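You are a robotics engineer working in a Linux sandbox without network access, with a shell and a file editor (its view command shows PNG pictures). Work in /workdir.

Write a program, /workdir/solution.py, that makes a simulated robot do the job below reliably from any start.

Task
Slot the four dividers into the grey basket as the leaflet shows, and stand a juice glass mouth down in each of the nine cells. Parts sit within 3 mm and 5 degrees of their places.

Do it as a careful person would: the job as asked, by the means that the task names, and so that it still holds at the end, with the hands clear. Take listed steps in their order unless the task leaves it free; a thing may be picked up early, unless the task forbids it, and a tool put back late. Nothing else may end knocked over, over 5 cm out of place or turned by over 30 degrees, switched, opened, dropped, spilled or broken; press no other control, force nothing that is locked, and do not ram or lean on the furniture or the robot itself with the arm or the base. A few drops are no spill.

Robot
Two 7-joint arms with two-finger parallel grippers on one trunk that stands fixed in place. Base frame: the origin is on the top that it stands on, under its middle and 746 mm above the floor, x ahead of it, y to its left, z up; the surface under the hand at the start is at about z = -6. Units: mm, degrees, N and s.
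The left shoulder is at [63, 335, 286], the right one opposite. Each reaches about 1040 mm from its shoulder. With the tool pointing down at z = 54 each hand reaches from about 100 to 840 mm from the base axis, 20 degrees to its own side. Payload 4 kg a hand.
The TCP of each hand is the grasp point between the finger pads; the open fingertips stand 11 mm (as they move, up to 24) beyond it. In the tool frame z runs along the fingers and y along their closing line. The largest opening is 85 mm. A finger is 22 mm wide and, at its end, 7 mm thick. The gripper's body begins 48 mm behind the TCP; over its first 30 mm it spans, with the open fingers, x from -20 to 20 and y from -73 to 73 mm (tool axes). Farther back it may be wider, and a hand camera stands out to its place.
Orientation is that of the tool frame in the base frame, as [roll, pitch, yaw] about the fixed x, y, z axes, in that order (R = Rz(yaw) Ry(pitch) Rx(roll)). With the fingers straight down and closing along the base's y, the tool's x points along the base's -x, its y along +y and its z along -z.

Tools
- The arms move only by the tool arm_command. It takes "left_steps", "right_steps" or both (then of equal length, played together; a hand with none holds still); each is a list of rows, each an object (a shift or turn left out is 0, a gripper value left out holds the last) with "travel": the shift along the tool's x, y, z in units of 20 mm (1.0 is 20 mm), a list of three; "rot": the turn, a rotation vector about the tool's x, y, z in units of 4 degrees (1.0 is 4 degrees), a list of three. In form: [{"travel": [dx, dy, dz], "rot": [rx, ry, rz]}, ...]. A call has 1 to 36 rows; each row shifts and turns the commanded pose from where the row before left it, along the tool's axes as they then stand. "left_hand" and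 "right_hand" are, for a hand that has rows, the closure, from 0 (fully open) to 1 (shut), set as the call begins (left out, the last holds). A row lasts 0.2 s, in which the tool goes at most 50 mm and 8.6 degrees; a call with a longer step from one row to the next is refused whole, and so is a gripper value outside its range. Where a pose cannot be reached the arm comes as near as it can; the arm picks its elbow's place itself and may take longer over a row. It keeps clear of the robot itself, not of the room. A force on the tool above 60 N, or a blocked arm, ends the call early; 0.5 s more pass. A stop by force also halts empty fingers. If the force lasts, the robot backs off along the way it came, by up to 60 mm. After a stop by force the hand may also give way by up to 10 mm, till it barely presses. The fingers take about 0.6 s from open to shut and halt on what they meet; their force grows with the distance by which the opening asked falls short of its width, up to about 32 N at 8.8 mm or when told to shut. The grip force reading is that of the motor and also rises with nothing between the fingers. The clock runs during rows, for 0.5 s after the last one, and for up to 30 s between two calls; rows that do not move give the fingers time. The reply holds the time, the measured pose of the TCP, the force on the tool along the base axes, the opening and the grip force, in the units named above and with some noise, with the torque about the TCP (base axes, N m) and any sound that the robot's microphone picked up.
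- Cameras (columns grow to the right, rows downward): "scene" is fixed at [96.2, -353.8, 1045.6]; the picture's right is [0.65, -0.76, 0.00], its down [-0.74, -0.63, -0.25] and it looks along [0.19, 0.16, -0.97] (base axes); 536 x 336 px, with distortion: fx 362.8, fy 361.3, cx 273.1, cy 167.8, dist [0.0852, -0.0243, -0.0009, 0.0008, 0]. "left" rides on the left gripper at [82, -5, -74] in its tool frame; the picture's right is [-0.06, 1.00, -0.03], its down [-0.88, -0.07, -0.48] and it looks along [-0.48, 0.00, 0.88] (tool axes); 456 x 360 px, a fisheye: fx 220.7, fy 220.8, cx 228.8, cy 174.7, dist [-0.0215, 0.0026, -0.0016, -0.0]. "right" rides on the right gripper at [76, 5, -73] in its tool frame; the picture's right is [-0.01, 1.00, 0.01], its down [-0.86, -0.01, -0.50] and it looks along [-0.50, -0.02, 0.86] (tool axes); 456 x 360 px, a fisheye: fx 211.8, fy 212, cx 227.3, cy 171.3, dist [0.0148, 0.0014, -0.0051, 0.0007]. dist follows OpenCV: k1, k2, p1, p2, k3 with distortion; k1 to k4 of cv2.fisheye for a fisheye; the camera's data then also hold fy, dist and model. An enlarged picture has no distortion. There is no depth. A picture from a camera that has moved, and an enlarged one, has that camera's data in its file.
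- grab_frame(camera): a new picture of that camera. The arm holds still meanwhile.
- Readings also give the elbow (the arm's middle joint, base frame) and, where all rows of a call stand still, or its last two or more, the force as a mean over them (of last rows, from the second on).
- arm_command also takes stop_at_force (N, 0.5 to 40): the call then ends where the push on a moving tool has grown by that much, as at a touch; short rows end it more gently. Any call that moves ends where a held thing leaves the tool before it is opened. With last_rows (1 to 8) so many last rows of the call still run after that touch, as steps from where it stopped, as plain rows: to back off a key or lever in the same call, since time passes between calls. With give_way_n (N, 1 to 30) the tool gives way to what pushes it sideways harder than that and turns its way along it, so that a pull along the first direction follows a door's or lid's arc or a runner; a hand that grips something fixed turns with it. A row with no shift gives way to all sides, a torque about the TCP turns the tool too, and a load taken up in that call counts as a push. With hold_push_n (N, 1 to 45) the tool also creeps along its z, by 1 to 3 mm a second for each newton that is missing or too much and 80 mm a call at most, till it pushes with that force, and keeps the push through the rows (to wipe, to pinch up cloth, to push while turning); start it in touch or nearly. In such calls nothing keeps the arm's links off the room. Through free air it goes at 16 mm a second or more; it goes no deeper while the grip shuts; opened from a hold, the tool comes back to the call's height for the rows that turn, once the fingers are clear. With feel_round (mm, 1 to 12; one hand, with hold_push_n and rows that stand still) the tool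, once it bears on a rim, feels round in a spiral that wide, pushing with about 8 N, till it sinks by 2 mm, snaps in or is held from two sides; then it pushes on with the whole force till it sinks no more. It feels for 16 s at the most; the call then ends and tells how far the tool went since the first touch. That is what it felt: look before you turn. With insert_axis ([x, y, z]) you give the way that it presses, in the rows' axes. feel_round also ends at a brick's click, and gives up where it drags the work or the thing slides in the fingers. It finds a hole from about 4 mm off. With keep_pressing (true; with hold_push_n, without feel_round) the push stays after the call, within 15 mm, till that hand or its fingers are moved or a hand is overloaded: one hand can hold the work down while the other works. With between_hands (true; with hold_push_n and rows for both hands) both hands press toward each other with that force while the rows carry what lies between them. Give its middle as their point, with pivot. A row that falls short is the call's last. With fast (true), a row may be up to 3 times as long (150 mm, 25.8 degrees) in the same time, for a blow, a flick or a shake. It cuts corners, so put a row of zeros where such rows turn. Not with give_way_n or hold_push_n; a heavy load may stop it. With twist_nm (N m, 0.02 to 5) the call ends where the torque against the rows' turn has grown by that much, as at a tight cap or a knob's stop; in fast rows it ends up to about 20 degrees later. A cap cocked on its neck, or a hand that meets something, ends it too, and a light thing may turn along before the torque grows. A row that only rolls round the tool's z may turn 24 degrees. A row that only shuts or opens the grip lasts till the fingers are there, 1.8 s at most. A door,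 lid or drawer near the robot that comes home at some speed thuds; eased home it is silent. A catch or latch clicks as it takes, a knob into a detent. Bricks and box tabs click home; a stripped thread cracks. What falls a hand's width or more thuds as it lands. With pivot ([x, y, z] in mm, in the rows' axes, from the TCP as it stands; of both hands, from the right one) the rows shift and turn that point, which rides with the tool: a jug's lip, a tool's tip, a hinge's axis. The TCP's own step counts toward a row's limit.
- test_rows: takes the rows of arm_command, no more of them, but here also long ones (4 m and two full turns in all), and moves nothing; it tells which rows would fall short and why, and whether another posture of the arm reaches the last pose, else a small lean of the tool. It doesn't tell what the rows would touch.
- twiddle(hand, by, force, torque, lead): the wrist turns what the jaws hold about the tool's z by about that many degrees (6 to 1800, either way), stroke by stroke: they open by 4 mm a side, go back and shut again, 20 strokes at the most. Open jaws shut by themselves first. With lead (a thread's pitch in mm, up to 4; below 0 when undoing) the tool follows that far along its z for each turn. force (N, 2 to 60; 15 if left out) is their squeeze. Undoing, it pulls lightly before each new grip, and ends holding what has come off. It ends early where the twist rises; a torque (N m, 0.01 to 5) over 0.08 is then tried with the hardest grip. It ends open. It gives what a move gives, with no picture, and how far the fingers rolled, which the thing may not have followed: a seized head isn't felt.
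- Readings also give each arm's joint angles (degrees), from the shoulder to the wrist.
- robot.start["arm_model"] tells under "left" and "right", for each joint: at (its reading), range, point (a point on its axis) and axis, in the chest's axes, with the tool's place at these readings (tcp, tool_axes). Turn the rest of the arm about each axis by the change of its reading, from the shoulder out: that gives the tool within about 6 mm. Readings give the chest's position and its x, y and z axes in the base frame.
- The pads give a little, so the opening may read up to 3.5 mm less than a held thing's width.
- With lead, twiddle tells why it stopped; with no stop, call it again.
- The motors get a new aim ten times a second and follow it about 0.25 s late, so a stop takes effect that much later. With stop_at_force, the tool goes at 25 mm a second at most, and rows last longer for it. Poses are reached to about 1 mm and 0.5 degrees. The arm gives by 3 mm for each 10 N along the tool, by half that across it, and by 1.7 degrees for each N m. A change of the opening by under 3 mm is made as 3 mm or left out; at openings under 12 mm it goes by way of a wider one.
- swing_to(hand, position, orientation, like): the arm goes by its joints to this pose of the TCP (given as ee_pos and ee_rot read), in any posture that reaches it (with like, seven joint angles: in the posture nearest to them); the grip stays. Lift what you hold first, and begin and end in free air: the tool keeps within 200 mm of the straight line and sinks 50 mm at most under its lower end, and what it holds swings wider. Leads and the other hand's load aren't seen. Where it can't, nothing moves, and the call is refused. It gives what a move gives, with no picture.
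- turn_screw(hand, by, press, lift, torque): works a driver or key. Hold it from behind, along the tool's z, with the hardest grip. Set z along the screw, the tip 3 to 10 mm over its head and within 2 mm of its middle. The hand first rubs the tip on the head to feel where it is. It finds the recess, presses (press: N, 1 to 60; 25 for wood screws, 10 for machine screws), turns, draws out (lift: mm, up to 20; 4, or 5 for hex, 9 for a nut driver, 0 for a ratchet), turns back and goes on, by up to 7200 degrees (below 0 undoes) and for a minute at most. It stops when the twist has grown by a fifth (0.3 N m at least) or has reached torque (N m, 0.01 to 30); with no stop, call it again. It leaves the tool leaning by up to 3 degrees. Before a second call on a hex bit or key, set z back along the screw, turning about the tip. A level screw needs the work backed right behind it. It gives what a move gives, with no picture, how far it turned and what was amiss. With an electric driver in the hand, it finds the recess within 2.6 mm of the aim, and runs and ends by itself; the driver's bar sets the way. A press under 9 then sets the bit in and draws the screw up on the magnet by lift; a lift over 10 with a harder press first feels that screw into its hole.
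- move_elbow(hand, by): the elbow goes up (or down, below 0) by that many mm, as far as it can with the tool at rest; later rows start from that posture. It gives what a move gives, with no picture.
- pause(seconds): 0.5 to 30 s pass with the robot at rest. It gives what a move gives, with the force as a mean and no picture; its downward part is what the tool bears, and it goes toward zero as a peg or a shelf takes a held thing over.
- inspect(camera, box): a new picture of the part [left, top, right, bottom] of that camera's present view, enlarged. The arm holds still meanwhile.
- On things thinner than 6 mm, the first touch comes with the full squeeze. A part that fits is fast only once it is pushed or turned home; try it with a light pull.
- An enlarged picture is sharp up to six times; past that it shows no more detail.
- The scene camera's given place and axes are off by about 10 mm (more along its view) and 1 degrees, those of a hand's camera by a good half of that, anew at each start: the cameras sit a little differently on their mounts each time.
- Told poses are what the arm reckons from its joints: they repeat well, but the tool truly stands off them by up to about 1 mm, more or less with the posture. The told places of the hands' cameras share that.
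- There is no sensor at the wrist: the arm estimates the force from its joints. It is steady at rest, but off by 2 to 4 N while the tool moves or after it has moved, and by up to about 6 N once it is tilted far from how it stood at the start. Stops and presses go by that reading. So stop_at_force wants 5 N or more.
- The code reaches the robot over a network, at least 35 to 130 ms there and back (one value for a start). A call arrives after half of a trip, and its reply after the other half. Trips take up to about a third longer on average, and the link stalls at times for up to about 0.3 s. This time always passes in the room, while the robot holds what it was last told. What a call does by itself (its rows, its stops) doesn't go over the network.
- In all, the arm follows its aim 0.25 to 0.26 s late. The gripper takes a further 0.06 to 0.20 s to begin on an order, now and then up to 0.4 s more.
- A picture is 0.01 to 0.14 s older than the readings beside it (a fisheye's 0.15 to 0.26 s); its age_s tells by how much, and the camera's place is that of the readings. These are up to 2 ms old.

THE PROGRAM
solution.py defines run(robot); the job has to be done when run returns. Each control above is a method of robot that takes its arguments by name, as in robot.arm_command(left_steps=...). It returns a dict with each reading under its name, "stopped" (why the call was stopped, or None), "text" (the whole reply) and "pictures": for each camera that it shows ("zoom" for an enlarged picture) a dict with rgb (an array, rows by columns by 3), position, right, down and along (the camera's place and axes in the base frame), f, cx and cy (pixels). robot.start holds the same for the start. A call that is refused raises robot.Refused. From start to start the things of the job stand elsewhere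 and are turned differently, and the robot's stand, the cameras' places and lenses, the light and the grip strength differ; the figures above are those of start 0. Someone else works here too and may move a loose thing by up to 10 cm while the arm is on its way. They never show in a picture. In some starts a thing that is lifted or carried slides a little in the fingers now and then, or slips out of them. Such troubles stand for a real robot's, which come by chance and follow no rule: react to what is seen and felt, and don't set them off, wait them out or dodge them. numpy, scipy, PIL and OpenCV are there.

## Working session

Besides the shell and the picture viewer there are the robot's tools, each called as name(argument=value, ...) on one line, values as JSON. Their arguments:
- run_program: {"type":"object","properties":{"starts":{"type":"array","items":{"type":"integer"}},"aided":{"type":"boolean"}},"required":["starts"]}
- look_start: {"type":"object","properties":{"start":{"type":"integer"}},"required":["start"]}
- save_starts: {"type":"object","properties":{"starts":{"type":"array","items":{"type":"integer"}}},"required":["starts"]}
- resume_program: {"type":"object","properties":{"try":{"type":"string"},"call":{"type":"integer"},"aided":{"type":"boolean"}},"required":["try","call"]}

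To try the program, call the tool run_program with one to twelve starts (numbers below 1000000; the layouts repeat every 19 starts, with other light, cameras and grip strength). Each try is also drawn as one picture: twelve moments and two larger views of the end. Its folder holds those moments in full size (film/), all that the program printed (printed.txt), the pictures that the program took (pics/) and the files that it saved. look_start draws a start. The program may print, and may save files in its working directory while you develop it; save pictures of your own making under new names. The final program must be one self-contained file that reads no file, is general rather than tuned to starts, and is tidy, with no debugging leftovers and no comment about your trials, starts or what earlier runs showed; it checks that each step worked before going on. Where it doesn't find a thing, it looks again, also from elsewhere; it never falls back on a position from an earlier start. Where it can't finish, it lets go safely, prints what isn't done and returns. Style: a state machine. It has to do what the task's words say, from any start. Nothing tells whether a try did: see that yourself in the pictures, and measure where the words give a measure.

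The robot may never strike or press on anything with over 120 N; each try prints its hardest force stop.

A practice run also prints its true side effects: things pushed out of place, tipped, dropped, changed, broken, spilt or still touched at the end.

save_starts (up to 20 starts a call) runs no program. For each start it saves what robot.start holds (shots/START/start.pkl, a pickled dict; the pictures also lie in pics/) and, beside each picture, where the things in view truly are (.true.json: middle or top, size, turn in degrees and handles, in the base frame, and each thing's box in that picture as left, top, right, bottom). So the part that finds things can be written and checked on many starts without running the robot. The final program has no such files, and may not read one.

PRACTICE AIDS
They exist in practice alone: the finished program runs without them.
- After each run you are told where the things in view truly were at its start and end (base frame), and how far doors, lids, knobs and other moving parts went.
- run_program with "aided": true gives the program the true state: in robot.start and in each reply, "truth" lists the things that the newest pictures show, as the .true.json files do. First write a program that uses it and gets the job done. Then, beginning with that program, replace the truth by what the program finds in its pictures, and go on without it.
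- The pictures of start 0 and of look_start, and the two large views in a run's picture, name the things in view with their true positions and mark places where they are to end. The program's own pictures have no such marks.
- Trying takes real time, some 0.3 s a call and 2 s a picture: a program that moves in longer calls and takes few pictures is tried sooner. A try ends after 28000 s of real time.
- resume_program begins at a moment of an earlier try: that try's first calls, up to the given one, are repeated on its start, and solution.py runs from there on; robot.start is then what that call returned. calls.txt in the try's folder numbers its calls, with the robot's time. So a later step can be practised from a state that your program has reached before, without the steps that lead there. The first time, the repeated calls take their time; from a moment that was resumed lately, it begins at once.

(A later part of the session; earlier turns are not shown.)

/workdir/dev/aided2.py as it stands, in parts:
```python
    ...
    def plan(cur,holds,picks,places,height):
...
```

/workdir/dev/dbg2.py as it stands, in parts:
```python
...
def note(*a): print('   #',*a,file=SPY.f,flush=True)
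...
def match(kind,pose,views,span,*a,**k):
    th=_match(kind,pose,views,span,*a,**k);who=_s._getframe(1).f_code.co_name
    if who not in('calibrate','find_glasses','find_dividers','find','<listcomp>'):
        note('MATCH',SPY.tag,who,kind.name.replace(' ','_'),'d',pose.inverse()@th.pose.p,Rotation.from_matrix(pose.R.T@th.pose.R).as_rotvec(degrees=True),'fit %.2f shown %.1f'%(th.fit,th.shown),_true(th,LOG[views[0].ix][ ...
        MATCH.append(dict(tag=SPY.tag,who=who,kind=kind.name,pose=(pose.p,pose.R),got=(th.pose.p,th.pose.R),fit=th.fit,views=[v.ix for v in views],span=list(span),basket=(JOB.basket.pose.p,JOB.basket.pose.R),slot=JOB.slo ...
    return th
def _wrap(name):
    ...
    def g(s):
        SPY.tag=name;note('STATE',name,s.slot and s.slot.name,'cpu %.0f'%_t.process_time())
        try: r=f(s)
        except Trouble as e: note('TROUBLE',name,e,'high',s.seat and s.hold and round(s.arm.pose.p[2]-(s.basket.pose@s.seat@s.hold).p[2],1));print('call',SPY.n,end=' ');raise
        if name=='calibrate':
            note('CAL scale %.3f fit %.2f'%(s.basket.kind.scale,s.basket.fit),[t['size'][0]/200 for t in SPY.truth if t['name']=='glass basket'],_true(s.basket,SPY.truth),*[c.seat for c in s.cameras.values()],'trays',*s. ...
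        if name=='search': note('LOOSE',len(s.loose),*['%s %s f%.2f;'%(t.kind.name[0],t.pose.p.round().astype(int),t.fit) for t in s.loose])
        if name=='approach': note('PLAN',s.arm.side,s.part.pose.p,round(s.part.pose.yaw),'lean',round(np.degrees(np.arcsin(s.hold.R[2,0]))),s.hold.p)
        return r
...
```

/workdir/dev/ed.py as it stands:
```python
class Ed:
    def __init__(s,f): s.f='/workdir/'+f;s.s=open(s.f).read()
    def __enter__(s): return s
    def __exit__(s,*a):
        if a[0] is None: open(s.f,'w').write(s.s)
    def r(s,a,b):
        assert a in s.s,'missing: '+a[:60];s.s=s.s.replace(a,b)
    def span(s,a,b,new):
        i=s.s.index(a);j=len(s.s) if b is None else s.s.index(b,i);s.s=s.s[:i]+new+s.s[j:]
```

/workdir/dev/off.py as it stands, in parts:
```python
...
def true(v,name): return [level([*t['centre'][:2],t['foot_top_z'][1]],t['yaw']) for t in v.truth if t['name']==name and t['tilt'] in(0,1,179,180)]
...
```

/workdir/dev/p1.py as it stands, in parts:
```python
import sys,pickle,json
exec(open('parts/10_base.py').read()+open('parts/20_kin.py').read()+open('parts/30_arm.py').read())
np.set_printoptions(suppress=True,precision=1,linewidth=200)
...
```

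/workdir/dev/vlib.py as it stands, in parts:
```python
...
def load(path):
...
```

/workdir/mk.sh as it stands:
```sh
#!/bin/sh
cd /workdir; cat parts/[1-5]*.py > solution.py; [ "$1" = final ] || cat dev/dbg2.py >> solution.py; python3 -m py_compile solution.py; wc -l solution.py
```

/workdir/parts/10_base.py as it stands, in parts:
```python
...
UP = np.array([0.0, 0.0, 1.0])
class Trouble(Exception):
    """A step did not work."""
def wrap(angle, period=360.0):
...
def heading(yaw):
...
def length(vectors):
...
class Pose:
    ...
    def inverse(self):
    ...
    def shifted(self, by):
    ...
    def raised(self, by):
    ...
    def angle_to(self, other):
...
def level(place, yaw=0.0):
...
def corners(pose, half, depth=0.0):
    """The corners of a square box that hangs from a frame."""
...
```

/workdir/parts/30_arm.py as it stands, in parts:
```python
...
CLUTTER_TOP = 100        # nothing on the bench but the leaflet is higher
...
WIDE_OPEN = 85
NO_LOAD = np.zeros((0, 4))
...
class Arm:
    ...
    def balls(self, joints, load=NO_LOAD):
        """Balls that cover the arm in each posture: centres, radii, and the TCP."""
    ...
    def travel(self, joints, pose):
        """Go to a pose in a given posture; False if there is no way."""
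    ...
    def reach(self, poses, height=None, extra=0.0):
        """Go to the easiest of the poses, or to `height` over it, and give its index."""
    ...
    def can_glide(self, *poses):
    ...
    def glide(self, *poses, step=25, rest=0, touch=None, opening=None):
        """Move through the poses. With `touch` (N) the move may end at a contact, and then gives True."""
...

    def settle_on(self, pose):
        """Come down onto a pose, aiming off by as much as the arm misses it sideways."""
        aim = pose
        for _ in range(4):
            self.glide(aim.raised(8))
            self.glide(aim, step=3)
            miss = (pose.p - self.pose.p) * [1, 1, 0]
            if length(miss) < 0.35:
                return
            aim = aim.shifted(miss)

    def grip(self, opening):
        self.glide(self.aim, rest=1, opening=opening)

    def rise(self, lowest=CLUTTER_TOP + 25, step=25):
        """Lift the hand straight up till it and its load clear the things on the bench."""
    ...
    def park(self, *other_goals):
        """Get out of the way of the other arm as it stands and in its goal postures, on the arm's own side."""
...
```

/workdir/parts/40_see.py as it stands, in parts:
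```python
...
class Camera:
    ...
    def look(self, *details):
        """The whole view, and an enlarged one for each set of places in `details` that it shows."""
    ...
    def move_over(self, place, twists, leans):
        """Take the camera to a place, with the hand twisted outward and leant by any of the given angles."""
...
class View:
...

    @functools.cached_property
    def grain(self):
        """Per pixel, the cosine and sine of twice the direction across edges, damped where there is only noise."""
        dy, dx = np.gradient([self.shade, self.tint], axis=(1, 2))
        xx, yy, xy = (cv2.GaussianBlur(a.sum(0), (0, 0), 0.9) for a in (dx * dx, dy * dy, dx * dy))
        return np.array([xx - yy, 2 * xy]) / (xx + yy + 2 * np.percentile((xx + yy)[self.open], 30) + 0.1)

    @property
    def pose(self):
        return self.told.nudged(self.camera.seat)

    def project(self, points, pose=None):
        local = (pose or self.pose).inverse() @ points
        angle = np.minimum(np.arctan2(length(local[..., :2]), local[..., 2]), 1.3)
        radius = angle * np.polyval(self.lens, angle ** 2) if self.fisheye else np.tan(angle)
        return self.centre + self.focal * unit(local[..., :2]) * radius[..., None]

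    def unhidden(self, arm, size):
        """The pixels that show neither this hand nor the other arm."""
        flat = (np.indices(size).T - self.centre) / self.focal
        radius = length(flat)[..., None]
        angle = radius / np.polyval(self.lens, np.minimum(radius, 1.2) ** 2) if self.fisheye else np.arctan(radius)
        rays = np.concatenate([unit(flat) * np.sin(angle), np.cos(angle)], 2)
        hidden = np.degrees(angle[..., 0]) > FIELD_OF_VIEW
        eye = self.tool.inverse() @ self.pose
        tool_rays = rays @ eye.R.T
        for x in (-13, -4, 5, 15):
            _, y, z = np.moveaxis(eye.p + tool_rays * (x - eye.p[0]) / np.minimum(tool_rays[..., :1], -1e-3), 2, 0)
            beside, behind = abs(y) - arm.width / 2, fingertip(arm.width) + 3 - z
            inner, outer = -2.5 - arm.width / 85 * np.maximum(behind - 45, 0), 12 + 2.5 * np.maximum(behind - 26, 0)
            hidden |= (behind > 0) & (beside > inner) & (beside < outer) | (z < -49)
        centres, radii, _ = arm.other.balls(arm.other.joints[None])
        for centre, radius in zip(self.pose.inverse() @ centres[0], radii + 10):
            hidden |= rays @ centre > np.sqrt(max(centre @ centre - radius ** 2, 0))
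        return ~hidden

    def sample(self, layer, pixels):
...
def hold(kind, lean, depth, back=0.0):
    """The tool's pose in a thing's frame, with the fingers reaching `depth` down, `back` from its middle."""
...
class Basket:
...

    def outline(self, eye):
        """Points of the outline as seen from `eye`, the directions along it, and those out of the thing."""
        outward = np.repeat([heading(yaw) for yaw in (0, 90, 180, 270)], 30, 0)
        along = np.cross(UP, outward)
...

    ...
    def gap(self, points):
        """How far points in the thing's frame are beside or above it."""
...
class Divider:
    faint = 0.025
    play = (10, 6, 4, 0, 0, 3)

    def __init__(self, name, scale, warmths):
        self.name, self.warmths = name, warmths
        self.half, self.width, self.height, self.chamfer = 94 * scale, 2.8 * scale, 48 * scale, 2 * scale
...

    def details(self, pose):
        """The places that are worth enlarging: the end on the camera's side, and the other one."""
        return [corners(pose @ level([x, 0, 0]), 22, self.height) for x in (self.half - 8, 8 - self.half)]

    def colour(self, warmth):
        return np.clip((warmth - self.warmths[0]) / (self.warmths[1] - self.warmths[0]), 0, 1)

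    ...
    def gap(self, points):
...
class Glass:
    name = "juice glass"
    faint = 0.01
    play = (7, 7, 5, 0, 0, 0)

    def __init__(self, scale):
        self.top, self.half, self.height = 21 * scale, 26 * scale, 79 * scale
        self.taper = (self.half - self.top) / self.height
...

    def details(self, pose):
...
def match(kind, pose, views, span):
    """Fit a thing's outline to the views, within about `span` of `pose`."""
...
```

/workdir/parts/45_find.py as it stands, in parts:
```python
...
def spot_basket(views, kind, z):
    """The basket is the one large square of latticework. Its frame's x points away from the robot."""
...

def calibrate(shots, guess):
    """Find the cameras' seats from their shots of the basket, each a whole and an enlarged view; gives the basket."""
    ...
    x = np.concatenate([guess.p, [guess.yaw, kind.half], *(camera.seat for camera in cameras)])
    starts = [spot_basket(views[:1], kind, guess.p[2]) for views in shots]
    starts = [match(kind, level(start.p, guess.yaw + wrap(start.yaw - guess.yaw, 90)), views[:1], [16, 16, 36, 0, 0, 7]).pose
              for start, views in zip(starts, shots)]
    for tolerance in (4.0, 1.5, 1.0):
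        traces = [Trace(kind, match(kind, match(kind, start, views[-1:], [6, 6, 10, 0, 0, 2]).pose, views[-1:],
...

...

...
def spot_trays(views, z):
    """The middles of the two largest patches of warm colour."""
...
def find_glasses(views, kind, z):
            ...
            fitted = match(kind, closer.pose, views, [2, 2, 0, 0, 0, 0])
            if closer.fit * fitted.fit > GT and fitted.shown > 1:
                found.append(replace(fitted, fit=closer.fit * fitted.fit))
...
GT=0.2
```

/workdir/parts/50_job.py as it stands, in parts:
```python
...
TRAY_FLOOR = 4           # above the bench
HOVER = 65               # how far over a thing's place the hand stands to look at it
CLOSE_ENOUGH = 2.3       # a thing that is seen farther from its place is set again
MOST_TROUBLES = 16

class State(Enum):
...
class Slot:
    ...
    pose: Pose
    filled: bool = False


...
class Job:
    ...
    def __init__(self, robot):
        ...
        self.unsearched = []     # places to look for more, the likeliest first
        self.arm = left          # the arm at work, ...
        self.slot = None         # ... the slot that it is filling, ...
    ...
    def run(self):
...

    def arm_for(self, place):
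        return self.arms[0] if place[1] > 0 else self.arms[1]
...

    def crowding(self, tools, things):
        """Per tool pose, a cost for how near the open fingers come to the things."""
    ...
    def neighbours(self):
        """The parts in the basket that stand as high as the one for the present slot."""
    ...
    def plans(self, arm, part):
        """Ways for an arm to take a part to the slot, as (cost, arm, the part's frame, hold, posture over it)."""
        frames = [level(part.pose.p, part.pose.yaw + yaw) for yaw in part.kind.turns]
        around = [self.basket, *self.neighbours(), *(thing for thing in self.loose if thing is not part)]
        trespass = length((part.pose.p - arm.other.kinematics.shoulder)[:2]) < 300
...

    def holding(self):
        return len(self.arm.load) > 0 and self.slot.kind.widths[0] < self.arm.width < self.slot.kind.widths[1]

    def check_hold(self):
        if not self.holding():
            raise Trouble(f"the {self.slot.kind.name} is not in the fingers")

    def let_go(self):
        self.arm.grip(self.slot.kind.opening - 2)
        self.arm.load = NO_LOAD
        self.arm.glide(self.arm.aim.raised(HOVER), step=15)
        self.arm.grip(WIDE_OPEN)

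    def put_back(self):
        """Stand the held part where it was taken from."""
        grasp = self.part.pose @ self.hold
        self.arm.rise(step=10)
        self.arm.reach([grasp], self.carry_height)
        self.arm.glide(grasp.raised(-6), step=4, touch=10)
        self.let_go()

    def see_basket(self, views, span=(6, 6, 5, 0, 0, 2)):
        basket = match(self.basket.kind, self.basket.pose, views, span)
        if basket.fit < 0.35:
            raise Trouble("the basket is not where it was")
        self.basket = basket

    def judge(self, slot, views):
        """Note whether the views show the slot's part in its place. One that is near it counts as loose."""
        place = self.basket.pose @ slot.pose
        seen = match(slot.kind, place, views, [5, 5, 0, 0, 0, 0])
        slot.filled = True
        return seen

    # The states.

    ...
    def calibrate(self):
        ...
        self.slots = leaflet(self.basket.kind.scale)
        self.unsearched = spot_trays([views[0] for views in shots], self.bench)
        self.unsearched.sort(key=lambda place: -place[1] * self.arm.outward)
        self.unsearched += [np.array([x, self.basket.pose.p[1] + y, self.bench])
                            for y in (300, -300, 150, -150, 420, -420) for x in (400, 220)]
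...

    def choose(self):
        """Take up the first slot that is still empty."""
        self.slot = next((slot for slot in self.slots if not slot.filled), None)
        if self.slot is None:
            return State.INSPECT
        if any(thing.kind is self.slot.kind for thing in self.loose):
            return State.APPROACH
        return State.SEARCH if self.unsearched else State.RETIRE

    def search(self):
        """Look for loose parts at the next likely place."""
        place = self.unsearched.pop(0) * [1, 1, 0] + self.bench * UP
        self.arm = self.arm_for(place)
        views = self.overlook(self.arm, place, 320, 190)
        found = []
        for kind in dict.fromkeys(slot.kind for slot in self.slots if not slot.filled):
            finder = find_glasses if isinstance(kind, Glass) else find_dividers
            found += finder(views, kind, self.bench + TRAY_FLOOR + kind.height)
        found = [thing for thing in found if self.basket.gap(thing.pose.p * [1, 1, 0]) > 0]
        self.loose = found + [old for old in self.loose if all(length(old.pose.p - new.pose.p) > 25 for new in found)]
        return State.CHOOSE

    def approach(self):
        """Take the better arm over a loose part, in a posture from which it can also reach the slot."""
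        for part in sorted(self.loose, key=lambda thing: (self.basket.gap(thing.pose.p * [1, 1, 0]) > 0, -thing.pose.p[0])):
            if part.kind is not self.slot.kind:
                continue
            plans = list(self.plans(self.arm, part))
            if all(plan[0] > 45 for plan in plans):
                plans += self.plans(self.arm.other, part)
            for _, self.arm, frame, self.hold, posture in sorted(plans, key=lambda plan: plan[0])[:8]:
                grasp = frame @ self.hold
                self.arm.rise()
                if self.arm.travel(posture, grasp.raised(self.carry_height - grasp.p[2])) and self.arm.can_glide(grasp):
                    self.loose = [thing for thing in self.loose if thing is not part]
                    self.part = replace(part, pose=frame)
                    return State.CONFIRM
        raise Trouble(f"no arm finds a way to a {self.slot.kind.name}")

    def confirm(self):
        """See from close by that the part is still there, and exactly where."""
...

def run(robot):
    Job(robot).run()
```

View /workdir/start0/pics/000_scene.png

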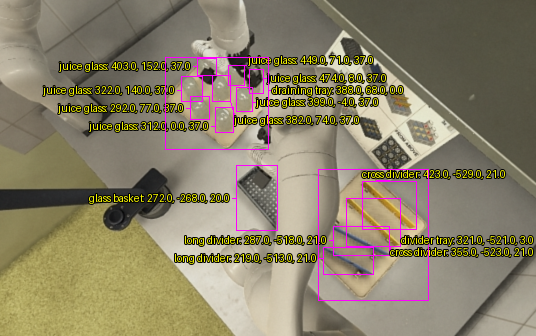

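```bash
cd /workdir && awk '/STATE approach far long/,/STATE choose far long/' runs/010_start20/trace.txt | cut -c1-210 | head -60; awk '/STATE approach far centre/,/STATE choose far centre/' runs/010_start20/trace.txt | cut -c1-210 | head -60
```

```text
   # STATE approach far long divider cpu 157
175 swing left t 464.4 [315.8 312.1 188.1] [-179.8  -24.   103. ] F [ 0.2 -0.6 -0.2] w 85.2 dq 4.0 [-103  -30 -105  121   -6   58 -102] [ 95 119 648]
176 test_rows left every row is in reach
   # PLAN left [315.  315.5  44.2] 103 lean 24 [-3.4  0.   2.4]
   # STATE confirm far long divider cpu 157
177 arm_c left t 465.9 [315.9 312.4 111.6] [-179.8  -24.   102.9] F [0.2 0.6 0.3] w 85.2 T [ -8 -11 -20]
178 arm_c left t 466.7 [315.9 312.4 111.6] [-179.8  -23.9  102.9] F [-0.1  0.3 -0.2] w 85.2 T [ -4 -18 -21]
179 pic 52
180 pic 53
181 pic 54
   # MATCH confirm confirm long_divider d [ 1.5 -2.2  0.1] [0. 0. 0.] fit 0.60 shown 1.6 err [ 0.2 -0.8 -4.7] -0.1
   # STATE grasp far long divider cpu 159
182 arm_c left t 469.6 [317.4 314.3  81.4] [-179.8  -24.   102.9] F [-1.4 -0.2  0.1] w 22.3 T [ -7 -28 -28]
183 arm_c left t 471.6 [317.4 314.4  46.2] [-179.7  -24.   103. ] F [-0.4  0.5  1.6] w 22.3 T [-18  -8 -21]
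184 arm_c left t 473.1 [317.4 314.2  46.3] [-179.7  -24.   103. ] F [-0.6  0.6  0.8] w 2.9 T [-17 -11 -23]
   # STATE carry far long divider cpu 159
185 arm_c left t 474.5 [317.9 314.2  71.9] [-179.8  -24.   103. ] F [ 0.7  0.6 -1.8] w 2.9 T [-10   0 -26]
186 arm_c left t 476.1 [317.3 314.3 187.9] [-179.7  -24.   102.9] F [ 0.3  0.6 -0.7] w 2.9 T [-18  -7 -30]
187 swing left t 481.6 [420.2 179.6 205.1] [-179.9  -24.8   90.2] F [-0.8  1.2 -0.8] w 2.9 dq 6.0 [-110  -38 -122   95   -8   71 -104] [135  76 613]
188 swing left t 483.4 [406.4  23.4 187.8] [179.9 -24.1  96. ] F [-1.1  0.4 -0.2] w 2.9 dq 7.0 [-108  -48 -132   73  -15   86 -123] [146  24 562]
   # STATE align far long divider cpu 162
189 arm_c left t 484.7 [406.8  24.4 127.3] [179.9 -24.   96.1] F [-0.6  1.  -0.8] w 2.9 T [ -7 -11 -40]
190 arm_c left t 485.6 [406.8  24.2 127.6] [179.9 -24.   96.1] F [-0.5  1.1 -0.8] w 2.9 T [ -7 -10 -38]
191 pic 55
192 pic 56
193 pic 57
   # MATCH align see_basket basket d [ 0.  -0.5  0.5] [ 0.   0.  -0.1] fit 0.96 shown 1.3 err [ 0.5 -0.8 -1.7] 0.1
   # MATCH align align long_divider d [-0.  -0.5  4.3] [0. 0. 0.] fit 0.90 shown 1.0 err [-0.7  0.1 -4. ] 0.1
   # STATE insert far long divider cpu 163
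194 arm_c left t 487.6 [407.3  23.6 125.5] [179.9 -24.1  96.1] F [-0.8  1.5 -0.6] w 2.9 T [-26 -13 -27]
195 arm_c left t 488.8 [407.5  23.5 117.9] [179.9 -24.   96.1] F [-0.3 -0.1 -1. ] w 2.9 T [ -9 -15 -13]
196 arm_c left t 489.7 [406.5  23.6 126.1] [179.9 -24.   96. ] F [ 0.   0.2 -0.8] w 2.9 T [ -6 -16 -23]
197 arm_c left t 490.9 [405.9  23.2 117.7] [179.9 -24.   96.1] F [ 0.  -0.2 -0.7] w 2.9 T [  1  -6 -18]
198 arm_c left t 491.7 [406.8  24.4 125.8] [179.8 -24.   96.1] F [-0.1 -0.2 -0.8] w 2.9 T [  1  -6 -26]
199 arm_c left t 492.9 [406.9  23.5 118. ] [179.9 -24.   96.1] F [ 0.2 -0.3 -1.6] w 2.9 T [ 13  -2 -28]
200 arm_c left t 498.6 [407.2  23.9  51.1] [179.9 -23.9  96. ] F [-1.1  0.2  1. ] w 3.1 T [ -7 -20 -21] stopped in row 25 (left hand): the force on the tool changed by as much as was asked; the commanded pose n
   # SEAT far_long_divider [ 0.2 -0.4 -0.1]
201 arm_c left t 499.8 [407.2  23.9  51.1] [179.9 -24.   96. ] F [-0.7  0.1  0.2] w 19.9 T [-15 -18 -16]
202 arm_c left t 501.4 [407.1  24.2 116.4] [179.8 -23.9  96. ] F [0.5 0.3 0.1] w 19.9 T [-10  -9 -24]
203 arm_c left t 503.0 [406.9  24.1 116.1] [179.9 -23.9  96. ] F [0.6 0.3 0.1] w 85.2 T [ -9  -7 -24]
   # STATE verify far long divider cpu 163
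204 arm_c left t 503.8 [406.9  24.1 116.1] [179.9 -23.9  96. ] F [0.6 0.4 0. ] w 85.2 T [-11  -9 -26]
205 pic 58
206 pic 59
207 pic 60
208 pic 61
   # MATCH verify see_basket basket d [ 0.2 -0.3  0.1] [0. 0. 0.] fit 0.95 shown 1.8 err [ 0.7 -1.1 -1.5] 0.1
   # MATCH verify judge long_divider d [-0.7 -1.   0. ] [0. 0. 0.] fit 0.71 shown 2.6 err [-1.3 -0.7 -1.5] 0.1
   # STATE choose far long divider cpu 165
   # STATE approach far centre glass cpu 209
346 arm_c right t 734.9 [444.2 -33.6 150.2] [180.  -24.   73.9] F [1.9 1.9 0.3] w 85.2 T [-30  13   9]
347 swing right t 745.2 [ 508.7 -345.9  213.1] [-179.8  -24.  -112.5] F [ 0.6 -0.1  2.4] w 85.2 dq 2.0 [ 52  60  91  86 -37  87 -77] [299 -48 487]
348 test_rows right every row is in reach
   # PLAN right [ 508.2 -347.2   75.9] -112 lean 24 [-1.2  0.  -3.8]
   # STATE confirm far centre glass cpu 209
349 arm_c right t 746.7 [ 508.4 -346.4  137.1] [-179.9  -24.1 -112.5] F [ 0.4 -0.6  2.1] w 85.2 T [24  3 10]
350 arm_c right t 747.5 [ 508.4 -346.4  137.1] [-179.8  -24.  -112.5] F [ 0.5 -0.9  2.1] w 85.2 T [35  9  3]
351 pic 100
352 pic 101
   # MATCH confirm confirm juice_glass d [ 0.4 -3.4  1.9] [0. 0. 0.] fit 0.61 shown 2.0 err [ 0.3  0.1 -4.2] 0.0
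   # STATE grasp far centre glass cpu 210
353 arm_c right t 749.3 [ 505.1 -345.8  108.9] [-179.9  -24.  -112.5] F [ 2.6 -0.3  1.4] w 58.3 T [ 13  27 -20]
354 arm_c right t 751.3 [ 505.2 -345.7   73.9] [-179.9  -24.  -112.5] F [ 1.3 -1.2  2.3] w 58.3 T [30 14  5]
355 arm_c right t 753.2 [ 505.3 -345.6   74. ] [-179.9  -24.  -112.5] F [ 1.1 -1.   2. ] w 44.4 T [14 15  1]
   # STATE carry far centre glass cpu 210
356 arm_c right t 754.7 [ 505.3 -345.4   98.5] [-179.8  -24.  -112.5] F [ 1.6  0.  -0.3] w 44.4 T [ -9  10 -23]
357 arm_c right t 756.3 [ 505.3 -345.7  213.3] [-179.9  -24.  -112.5] F [1.3 0.3 0.5] w 44.4 T [-16  23  -7]
358 swing right t 759.0 [438.3  32.7 213.6] [-179.9  -24.   -83.9] F [ 1.3 -0.2 -1.1] w 44.4 dq 1.0 [  75   53   54   60  -19   94 -114] [157  -4 533]
   # STATE align far centre glass cpu 210
359 arm_c right t 760.2 [437.6  32.6 155.8] [-179.9  -24.   -84. ] F [-0.9 -1.3  1.3] w 44.4 T [ 28 -28  10]
360 arm_c right t 761.0 [438.1  32.2 156.1] [-179.9  -24.   -84. ] F [-0.8 -1.3  1.4] w 44.4 T [ 31 -25   9]
361 pic 102
362 pic 103
363 pic 104
   # MATCH align see_basket basket d [ 0.6 -0.8 -0.8] [0. 0. 0.] fit 0.84 shown 1.3 err [ 1.1 -0.2 -0.6] 0.3
   # MATCH align align juice_glass d [-0.  -0.9  5.4] [0. 0. 0.] fit 0.73 shown 1.9 err [-0.6 -0.7 -3.7] 0.0
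   # STATE insert far centre glass cpu 211
364 arm_c right t 763.4 [438.8  31.1 153.5] [-179.9  -24.   -84. ] F [ 0.2 -1.5 -0.2] w 44.4 T [ 7 -2  3]
365 arm_c right t 764.6 [438.7  31.7 145.3] [180. -24. -84.] F [ 0.9 -1.8 -0.1] w 44.4 T [32  8 -3]
366 arm_c right t 770.5 [438.4  31.8  76.1] [-179.9  -24.   -84. ] F [ 1.6 -0.6  2. ] w 44.4 T [22 16  0] stopped in row 25 (right hand): the force on the tool changed by as much as was asked; the commanded pos
   # SEAT far_centre_glass [-0.2 -0.5 -2.8]
367 arm_c right t 771.7 [438.4  31.8  76. ] [-179.9  -24.   -84. ] F [ 1.6 -0.4  1.8] w 56.4 T [21 19  1]
368 arm_c right t 773.3 [439.4  31.9 141.1] [-179.9  -23.9  -84. ] F [ 0.4 -1.3  1.5] w 56.4 T [28  2 -5]
369 arm_c right t 774.7 [439.   31.4 140.9] [-179.9  -24.   -83.7] F [0.6 0.6 0.4] w 85.2 T [-6  9  0]
   # STATE verify far centre glass cpu 211
370 arm_c right t 775.5 [439.   31.4 141. ] [-179.9  -24.   -83.7] F [0.6 0.6 0.5] w 85.2 T [-6  7  0]
371 pic 105
372 pic 106
373 pic 107
   # MATCH verify see_basket basket d [-0.8 -0.2 -0.6] [0. 0. 0.] fit 0.89 shown 1.8 err [ 0.4 -0.4 -1.1] 0.3
   # MATCH verify judge juice_glass d [ 0.6 -0.3  0. ] [0. 0. 0.] fit 0.64 shown 3.0 err [ 0.8 -0.6 -1.8] 0.0
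   # STATE choose far centre glass cpu 212
```

```bash
cd /workdir && ls runs/010_start20/pics | tail -3; cat runs/010_start20/printed.txt | tail; ls shots/0 shots/0/pics; python3 -c "
import json;d=json.load(open('shots/0/pics/000_scene.true.json'));print(d if not isinstance(d,list) else d[:3])" | cut -c1-1500
```

```text
670_right.png
671_zoom.json
671_zoom.png
call 61 calibrate: the views of the basket disagree
call 76 calibrate: the basket is not in view
call 505 confirm: the juice glass is not where it was
Done: all dividers and glasses are in their places.
shots/0:
pics
start.pkl

shots/0/pics:
000_left.json
000_left.png
000_left.true.json
000_right.json
000_right.png
000_right.true.json
000_scene.json
000_scene.png
000_scene.true.json
{'time_s': 0.0, 'things': [{'name': 'glass basket', 'centre': [272.0, -268.0, 20.0], 'size': [195.0, 195.0, 53.0], 'yaw': -99.0, 'tilt': 0, 'foot_top_z': [-6.0, 46.0], 'box': [236, 165, 277, 230]}, {'name': 'long divider', 'centre': [219.0, -513.0, 21.0], 'size': [183.0, 3.0, 47.0], 'yaw': 101.0, 'tilt': 0, 'foot_top_z': [-2.0, 44.0], 'box': [323, 247, 373, 274]}, {'name': 'long divider', 'centre': [287.0, -518.0, 21.0], 'size': [183.0, 3.0, 47.0], 'yaw': 103.0, 'tilt': 0, 'foot_top_z': [-2.0, 44.0], 'box': [333, 226, 389, 255]}, {'name': 'cross divider', 'centre': [355.0, -523.0, 21.0], 'size': [183.0, 3.0, 47.0], 'yaw': 85.0, 'tilt': 0, 'foot_top_z': [-2.0, 44.0], 'box': [346, 198, 400, 246]}, {'name': 'cross divider', 'centre': [423.0, -529.0, 21.0], 'size': [183.0, 3.0, 47.0], 'yaw': 86.0, 'tilt': 0, 'foot_top_z': [-2.0, 44.0], 'box': [362, 181, 416, 229]}, {'name': 'juice glass', 'centre': [477.0, 162.0, 37.0], 'size': [51.0, 51.0, 78.0], 'yaw': -80.0, 'tilt': 180, 'foot_top_z': [-2.0, 76.0]}, {'name': 'juice glass', 'centre':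 [449.0, 71.0, 37.0], 'size': [51.0, 51.0, 78.0], 'yaw': -132.0, 'tilt': 180, 'foot_top_z': [-2.0, 76.0], 'box': [228, 65, 244, 85]}, {'name': 'juice glass', 'centre': [474.0, 8.0, 37.0], 'size': [51.0, 51.0, 78.0], 'yaw': 46.0, 'tilt': 180, 'foot_top_z': [-2.0, 76.0], 'box': [249, 69, 263, 93]}, {'name': 'juice glass', 'centre': [403.0, 152.0, 37.0], 'size': [51.0, 51.0, 78.0], 'yaw': 144.0, 'tilt': 180, 'foot_top_z': [-2.0, 76.0], 'box': [197, 58,
```

View /workdir/runs/010_start20/pics/671_zoom.png

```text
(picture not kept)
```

View /workdir/runs/010_start20/film.png

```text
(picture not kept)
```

```bash
cd /workdir && PYTHONPATH=dev python3 - <<'EOF'
from ed import Ed
with Ed('parts/45_find.py') as e:
    e.r("> GT and","> 0.22 and"); e.r("GT=0.2\n","")
with Ed('parts/30_arm.py') as e:
    e.span("    def settle_on","    def grip(","")
with Ed('parts/40_see.py') as e:
    e.r("""    faint = 0.025
    play = (10, 6, 4, 0, 0, 3)
""","""    faint = 0.025
    play = (10, 6, 4, 0, 0, 3)
    slack = (3, 6, 5, 0, 0, 3)
    leeway = (4.5, 2.5, 4.0)
""")
    e.r("""    play = (7, 7, 5, 0, 0, 0)
""","""    play = (7, 7, 5, 0, 0, 0)
    slack = (6, 6, 3, 0, 0, 0)
    leeway = (2.3, 2.3, np.inf)
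""")
with Ed('parts/50_job.py') as e:
    e.r("CLOSE_ENOUGH = 2.3       # a thing that is seen farther from its place is set again\n","")
    e.r("    filled: bool = False\n","    tries: int = 0\n    filled: bool = False\n")
    e.r("""        self.arm = left          # the arm""","""        self.inspection_due = False
        self.arm = left          # the arm""")
    e.span("    def arm_for(","    def crowding(",'''    @property
    def hover(self):
        """A leaning hand stands higher to see past its own palm."""
        return HOVER + 2.2 * max(np.degrees(np.arcsin(self.hold.R[2, 0])) - 15, 0)

    def in_basket(self, place, margin=0):
        return self.basket.gap(place * [1, 1, 0]) < margin

    def overlook(self, place, height, half):
        """Whole views and enlarged ones of what stands at a place on the bench, from two sides above it."""
        shots, camera = [], self.cameras[self.arm]
        top = level([*place[:2], self.bench + CLUTTER_TOP - 20])
        aside = 55 * heading(125 + 70 * (self.troubles + len(self.unsearched)))
        for side in (1, -1):
            self.arm.rise()
            camera.move_over(top.p + height * UP + side * aside, range(-30, 300, 15), (20, 30, 10))
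            shots.append(camera.look(corners(top, half, top.p[2] - self.bench)))
        return [views[0] for views in shots], [views[-1] for views in shots]

    def study(self, *details):
        return self.cameras[self.arm].look(*details)[1:]

''')
    e.r("frames = [level(part.pose.p, part.pose.yaw + yaw) for yaw in part.kind.turns]","frames = [part.pose @ level([0, 0, 0], yaw) for yaw in part.kind.turns]")
    e.span("    def holding(","    # The states.",'''    def holding(self):
        return len(self.arm.load) > 0 and self.arm.width > 1.5

    def check_hold(self):
        if not self.slot.kind.widths[0] < self.arm.width < self.slot.kind.widths[1]:
            raise Trouble(f"the fingers do not hold the {self.slot.kind.name}")

    def let_go(self):
        """Open just wide enough to come clear of the part, draw back, and open fully."""
        self.arm.grip(max(self.slot.kind.opening - 2, self.arm.width))
        self.arm.load, self.part = NO_LOAD, None
        self.arm.glide(self.arm.aim.raised(np.clip(self.carry_height - self.arm.aim.p[2], 0, self.hover)), step=15)
        self.arm.grip(WIDE_OPEN)

    def put_back(self):
        """Stand the held part where it was taken from."""
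        grasp = self.part.pose @ self.hold
        self.arm.rise(step=10)
        self.arm.reach([grasp], self.carry_height)
        self.arm.glide(grasp.raised(-8), step=4, touch=8)
        self.let_go()

    def see_basket(self, views):
        basket = match(self.basket.kind, self.basket.pose, views, (6, 6, 5, 0, 0, 2))
        if basket.fit < 0.35:
            raise Trouble("the basket is not where it was")
        self.basket = basket

    def sits_well(self, slot, seen):
        """Whether a part was seen in its slot, with a margin that shrinks once it has been set again."""
        place = self.basket.pose @ slot.pose
        miss = length(place.inverse() @ seen.pose.p / slot.kind.leeway)
        return seen.fit > 0.45 and place.angle_to(seen.pose) < 2 and miss < min(0.85 + 0.15 * slot.tries, 1.3)

''')
    e.span("        self.unsearched = spot_trays","        self.unsearched += [np","""        trays = spot_trays([views[0] for views in shots], self.bench)
        self.unsearched = 2 * sorted(trays, key=lambda place: -place[1] * self.arm.outward)
""")
    e.span("    def choose(","def run(robot)",'''    def choose(self):
        """Take up the first slot that is still empty."""
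        if self.inspection_due:
            return State.INSPECT
        self.slot = next((slot for slot in self.slots if not slot.filled), None)
        if self.slot is None:
            return State.RETIRE
        if any(thing.kind is self.slot.kind for thing in self.loose):
            return State.APPROACH
        return State.SEARCH if self.unsearched else State.RETIRE

    def search(self):
        """Look for loose parts at the next likely place."""
        place = self.unsearched.pop(0)
        self.arm = self.arms[0] if place[1] > 0 else self.arms[1]
        _, views = self.overlook(place, 240, 165)
        found = []
        for kind in dict.fromkeys(slot.kind for slot in self.slots if not slot.filled):
            finder = find_glasses if isinstance(kind, Glass) else find_dividers
            found += finder(views, kind, self.bench + TRAY_FLOOR + kind.height)
        found = [thing for thing in found if not self.in_basket(thing.pose.p)]
        self.loose = found + [old for old in self.loose if all(length(old.pose.p - new.pose.p) > 25 for new in found)]
        return State.CHOOSE

    def approach(self):
        """Take the better arm over a loose part, in a posture from which it can also reach the slot."""
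        part = max((thing for thing in self.loose if thing.kind is self.slot.kind),
                   key=lambda thing: (self.in_basket(thing.pose.p), thing.pose.p[0]))
        self.loose = [thing for thing in self.loose if thing is not part]
        self.arm.rise()
        plans = list(self.plans(self.arm, part))
        if all(plan[0] > 45 for plan in plans):
            plans += self.plans(self.arm.other, part)
        self.unsearched.insert(0, part.pose.p)
        for _, self.arm, frame, self.hold, posture in sorted(plans, key=lambda plan: plan[0])[:8]:
            grasp = frame @ self.hold
            if self.arm.travel(posture, grasp.raised(self.carry_height - grasp.p[2])) and self.arm.can_glide(grasp):
                self.part = replace(part, pose=frame)
                del self.unsearched[0]
                return State.CONFIRM
        raise Trouble(f"no arm finds a way to the {part.kind.name}")

    def confirm(self):
        """See from close by that the part is still there, and exactly where."""
        kind, frame = self.part.kind, self.part.pose
        self.arm.glide((frame @ self.hold).raised(self.hover), opening=WIDE_OPEN)
        seen = match(kind, frame, self.study(*kind.details(frame)), kind.play)
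        if seen.fit < 0.5:
            raise Trouble(f"the {kind.name} is not where it was")
        self.part = seen
        return State.GRASP

    def grasp(self):
        kind, grasp = self.part.kind, self.part.pose @ self.hold
        self.arm.glide(grasp.raised(35), opening=kind.opening)
        if self.arm.glide(grasp, step=5, touch=10):
            raise Trouble(f"the fingers met something beside the {kind.name}")
        shortfall = (self.arm.pose.p - grasp.p) @ self.part.pose.R
        self.hold = self.hold.shifted(shortfall * [1, 0, 1])
        self.arm.grip(0)
        self.check_hold()
        self.arm.load = np.column_stack([self.hold.inverse() @ kind.balls[:, :3], kind.balls[:, 3]])
        return State.CARRY

    def carry(self):
        self.arm.glide(self.arm.aim.raised(25), step=8)
        self.arm.glide(self.arm.aim.raised(self.carry_height - self.arm.aim.p[2]))
        self.check_hold()
        seats = self.seats()
        releases = [self.basket.pose @ seat @ self.hold for seat in seats]
        self.seat = seats[self.arm.reach(releases, self.carry_height, self.crowding(releases, self.neighbours()))]
        self.check_hold()
        return State.ALIGN

    def align(self):
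        """See the basket, and how the part sits in the fingers, from right above the slot."""
        kind = self.slot.kind
        self.arm.glide((self.basket.pose @ self.seat @ self.hold).raised(self.basket.kind.height + 25))
        held = self.arm.pose @ self.hold.inverse()
        views = self.study(*self.basket.kind.details(self.basket.pose), kind.details(held)[0])
        self.see_basket(views)
        self.check_hold()
        seen = match(kind, held.raised(-7), views, (1.5, 2, 12, 0, 0, 0))
        if seen.fit > 0.5:
            self.hold = self.hold.shifted(-np.clip(held.inverse() @ seen.pose.p, [0, -1.5, -20], [0, 1.5, 5]))
        return State.INSERT

    def insert(self):
        """Lower the part till it bears. One that bears too early is lifted and aimed anew."""
        release = self.basket.pose @ self.seat @ self.hold
        self.slot.tries += 1
        self.arm.glide(release.raised(self.basket.kind.height + 20))
        self.arm.glide(release.raised(-10), step=3, touch=8)
        self.check_hold()
        if self.arm.pose.p[2] - release.p[2] > JAMMED:
            if self.slot.tries % 3:
                return State.ALIGN
            raise Trouble(f"the {self.slot.name} does not go in")
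        self.let_go()
        return State.VERIFY

    def verify(self):
        """See that the part sits in its slot. In doubt, and after the last of a kind, an inspection follows."""
        slot, self.inspection_due = self.slot, True
        views = self.study(*self.basket.kind.details(self.basket.pose), *slot.kind.details(self.basket.pose @ self.seat))
        self.see_basket(views)
        slot.filled = self.sits_well(slot, match(slot.kind, self.basket.pose @ slot.pose, views, slot.kind.slack))
        self.inspection_due = not slot.filled or all(other.filled for other in self.slots if other.kind is slot.kind)
        return State.CHOOSE

    def inspect(self):
        """Look over the basket and the latest kind of parts in it. A part that is seen off its place counts as loose."""
        kind, basket = self.slot.kind, self.basket
        whole, views = self.overlook(basket.pose.p, 215, basket.kind.half + 15)
        if match(basket.kind, basket.pose, views, (6, 6, 5, 0, 0, 2)).fit < 0.35:
            self.basket = relocate(basket.kind, basket.pose, whole, 0)
        self.see_basket(views)
        self.loose = [thing for thing in self.loose if not self.in_basket(thing.pose.p)]
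        for slot in self.slots:
            if slot.kind is kind and slot.tries:
                place = self.basket.pose @ slot.pose
                seen = match(kind, place, views, kind.slack)
                if seen.fit < 0.6:
                    seen = max(seen, match(kind, place.raised(22), views, (8, 6, 26, 0, 14, 0)), key=lambda thing: thing.fit)
                if seen.fit > 0.45:
                    slot.filled = self.sits_well(slot, seen)
                    self.loose += [] if slot.filled else [seen]
        self.inspection_due = False
        return State.CHOOSE

    def recover(self):
        """Empty the hand, and see anew how things stand where it went wrong."""
        if not self.slots:
            return State.SURVEY
        if self.part is None:
            return State.CHOOSE
        self.inspection_due |= self.in_basket(self.arm.pose.p, 40)
        if self.holding():
            self.put_back()
        else:
            self.let_go()
        self.unsearched.insert(0, self.arm.pose.p)
        return State.SEARCH

    def retire(self):
        """Set down what the hand still holds, and take both arms aside."""
        if self.holding():
            try:
                self.put_back()
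            except Trouble:
                self.arm.glide(self.arm.aim.raised(self.bench - self.arm.aim.p[2]), step=4, touch=8)
        if self.part is not None:
            self.let_go()
        for arm in (self.arm, self.arm.other):
            arm.park()
        return State.DONE


''')
    e.r("*(thing for thing in self.loose if thing is not part)]","*self.loose]")
    e.r("MOST_TROUBLES = 16","JAMMED = 13              # a part that bears higher than this over its seat has not gone in\nMOST_TROUBLES = 16")
with Ed('parts/40_see.py') as e:
    e.r('''    def outline(self, eye):
        """Points of the outline''','''    def details(self, pose):
        """The sets of places that are worth enlarging."""
        return [corners(pose, self.half + 10)]

    def outline(self, eye):
        """Points of the outline''')
    e.r('"""The places that are worth enlarging: the end on the camera\'s side, and the other one."""','"""The end on the camera\'s side, and the other one."""')
with Ed('parts/45_find.py') as e:
    e.r('''def calibrate(shots''','''def relocate(kind, pose, views, height_span):
    """The basket wherever it stands, with its frame turned as little as may be from `pose`."""
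    rough = spot_basket(views, kind, pose.p[2])
    return match(kind, level(rough.p, pose.yaw + wrap(rough.yaw - pose.yaw, 90)), views, (16, 16, height_span, 0, 0, 7))


def calibrate(shots''')
    e.span("    starts = [spot_basket(views[:1]","    for tolerance in","    starts = [relocate(kind, guess, views[:1], 36).pose for views in shots]\n")
with Ed('dev/dbg2.py') as e:
    e.r("if who not in('calibrate',","if who not in('relocate','calibrate',")
    e.r("        if name=='search':","        if name=='insert' and r is State.ALIGN: note('JAM',s.slot.name.replace(' ','_'),(s.arm.pose.p-(s.basket.pose@s.seat@s.hold).p)@(s.basket.pose@s.seat).R);print('jam',end=' ')\n        if name=='verify' and not s.slot.filled: note('DOUBT',s.slot.name);print('doubt',end=' ')\n        if name=='inspect' and any(x.tries and not x.filled for x in s.slots): note('REDO',[x.name for x in s.slots if x.tries and not x.filled]);print('redo',end=' ')\n        if name=='search':")
EOF
./mk.sh; cat dev/fake.py | head -40
```

```text
1396 solution.py
"""offline kinematic stand-in: python3 dev/fake.py solution.py starts..."""
import sys,pickle,json,time,os
import numpy as np
from scipy.spatial.transform import Rotation
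class Refused(Exception): pass
class Fake:
    Refused=Refused
    def __init__(s,n,ns):
        s.start=pickle.load(open(f'/workdir/shots/{n}/start.pkl','rb'));th={}
        for c in ['scene','right','left']:
            for t in json.load(open(f'/workdir/shots/{n}/pics/000_{c}.true.json'))['things']: th[(t['name'],tuple(t['centre']))]=t
        s.T=list(th.values());s.start['truth']=json.loads(json.dumps(s.T));s.ns=ns
        s.k={a:ns['Kinematics'](s.start,a) for a in('left','right')};s.q={a:np.array(s.start[a+'_joint angles']) for a in s.k};s.w={a:85 for a in s.k};s.t=0;s.held={}
        s.aim={a:s.pose(a) for a in s.k}
    def pose(s,a): _,_,p,R=s.k[a].forward(s.q[a][None]);return s.ns['Pose'](p[0],R[0])
    def reply(s,stopped=None):
        r=dict(time=round(s.t,1),stopped=stopped,text=stopped or '',pictures={})
        for a in s.k:
            P=s.pose(a);r.update({a+'_ee_pos':P.p,a+'_ee_rot':Rotation.from_matrix(P.R).as_euler('xyz',degrees=True),a+'_joint angles':s.q[a],a+'_ft_force':[0,0,0],a+'_ft_torque':[0,0,0],a+'_grip_width':s.w[a],a+'_elbow':s.k[a].forward(s.q[a][None])[0][0,3]})
            if a in s.held:
                t,rel=s.held[a];X=P@rel;t['centre']=list(X.p);t['yaw']=X.yaw;t['foot_top_z']=[X.p[2]-t['size'][2]/2,X.p[2]+t['size'][2]/2]
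        return r
    def swing_to(s,hand,position,orientation,like):
        s.t+=1+np.abs(s.q[hand]-like).max()/20;s.q[hand]=np.array(like);s.aim[hand]=s.ns['Pose'](np.array(position),Rotation.from_euler('xyz',orientation,degrees=True).as_matrix());return s.reply()
    def play(s,a,rows):
        P,q=s.aim[a],s.q[a]
        for r in rows:
            P=P.nudged(np.r_[np.array(r.get('travel',[0,0,0]))*20,np.array(r.get('rot',[0,0,0]))*4]);qq,ok=s.k[a].solve(q[None],P.p[None],P.R[None]);q=qq[0]
            if not ok[0] or s.k[a].slack(q).min()<0: return P,q,False
        return P,q,True
    def test_rows(s,**kw):
        a='left' if 'left_steps' in kw else 'right';return dict(text='ok' if s.play(a,kw[a+'_steps'])[2] else 'would fall short',pictures={})
    def arm_command(s,**kw):
        a='left' if 'left_steps' in kw else 'right';s.aim[a],s.q[a],ok=s.play(a,kw[a+'_steps']);s.t+=.6+.2*len(kw[a+'_steps'])
        if a+'_hand' in kw:
            s.w[a]=85*(1-kw[a+'_hand']);s.held.pop(a,None)
            if s.w[a]<1:
                P=s.pose(a);t=min((t for t in s.T if t['name'].split()[1] in('divider','glass')),key=lambda t:np.linalg.norm(np.maximum(abs(s.ns['level'](t['centre'],t['yaw']).inverse()@(P@[0,0,20]))-np.array(t['size'])/2,0)))
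                s.held[a]=t,P.inverse()@s.ns['level'](t['centre'],t['yaw']);s.w[a]=min(t['size'][1],44)
        return s.reply(None if ok else 'out of reach')
```

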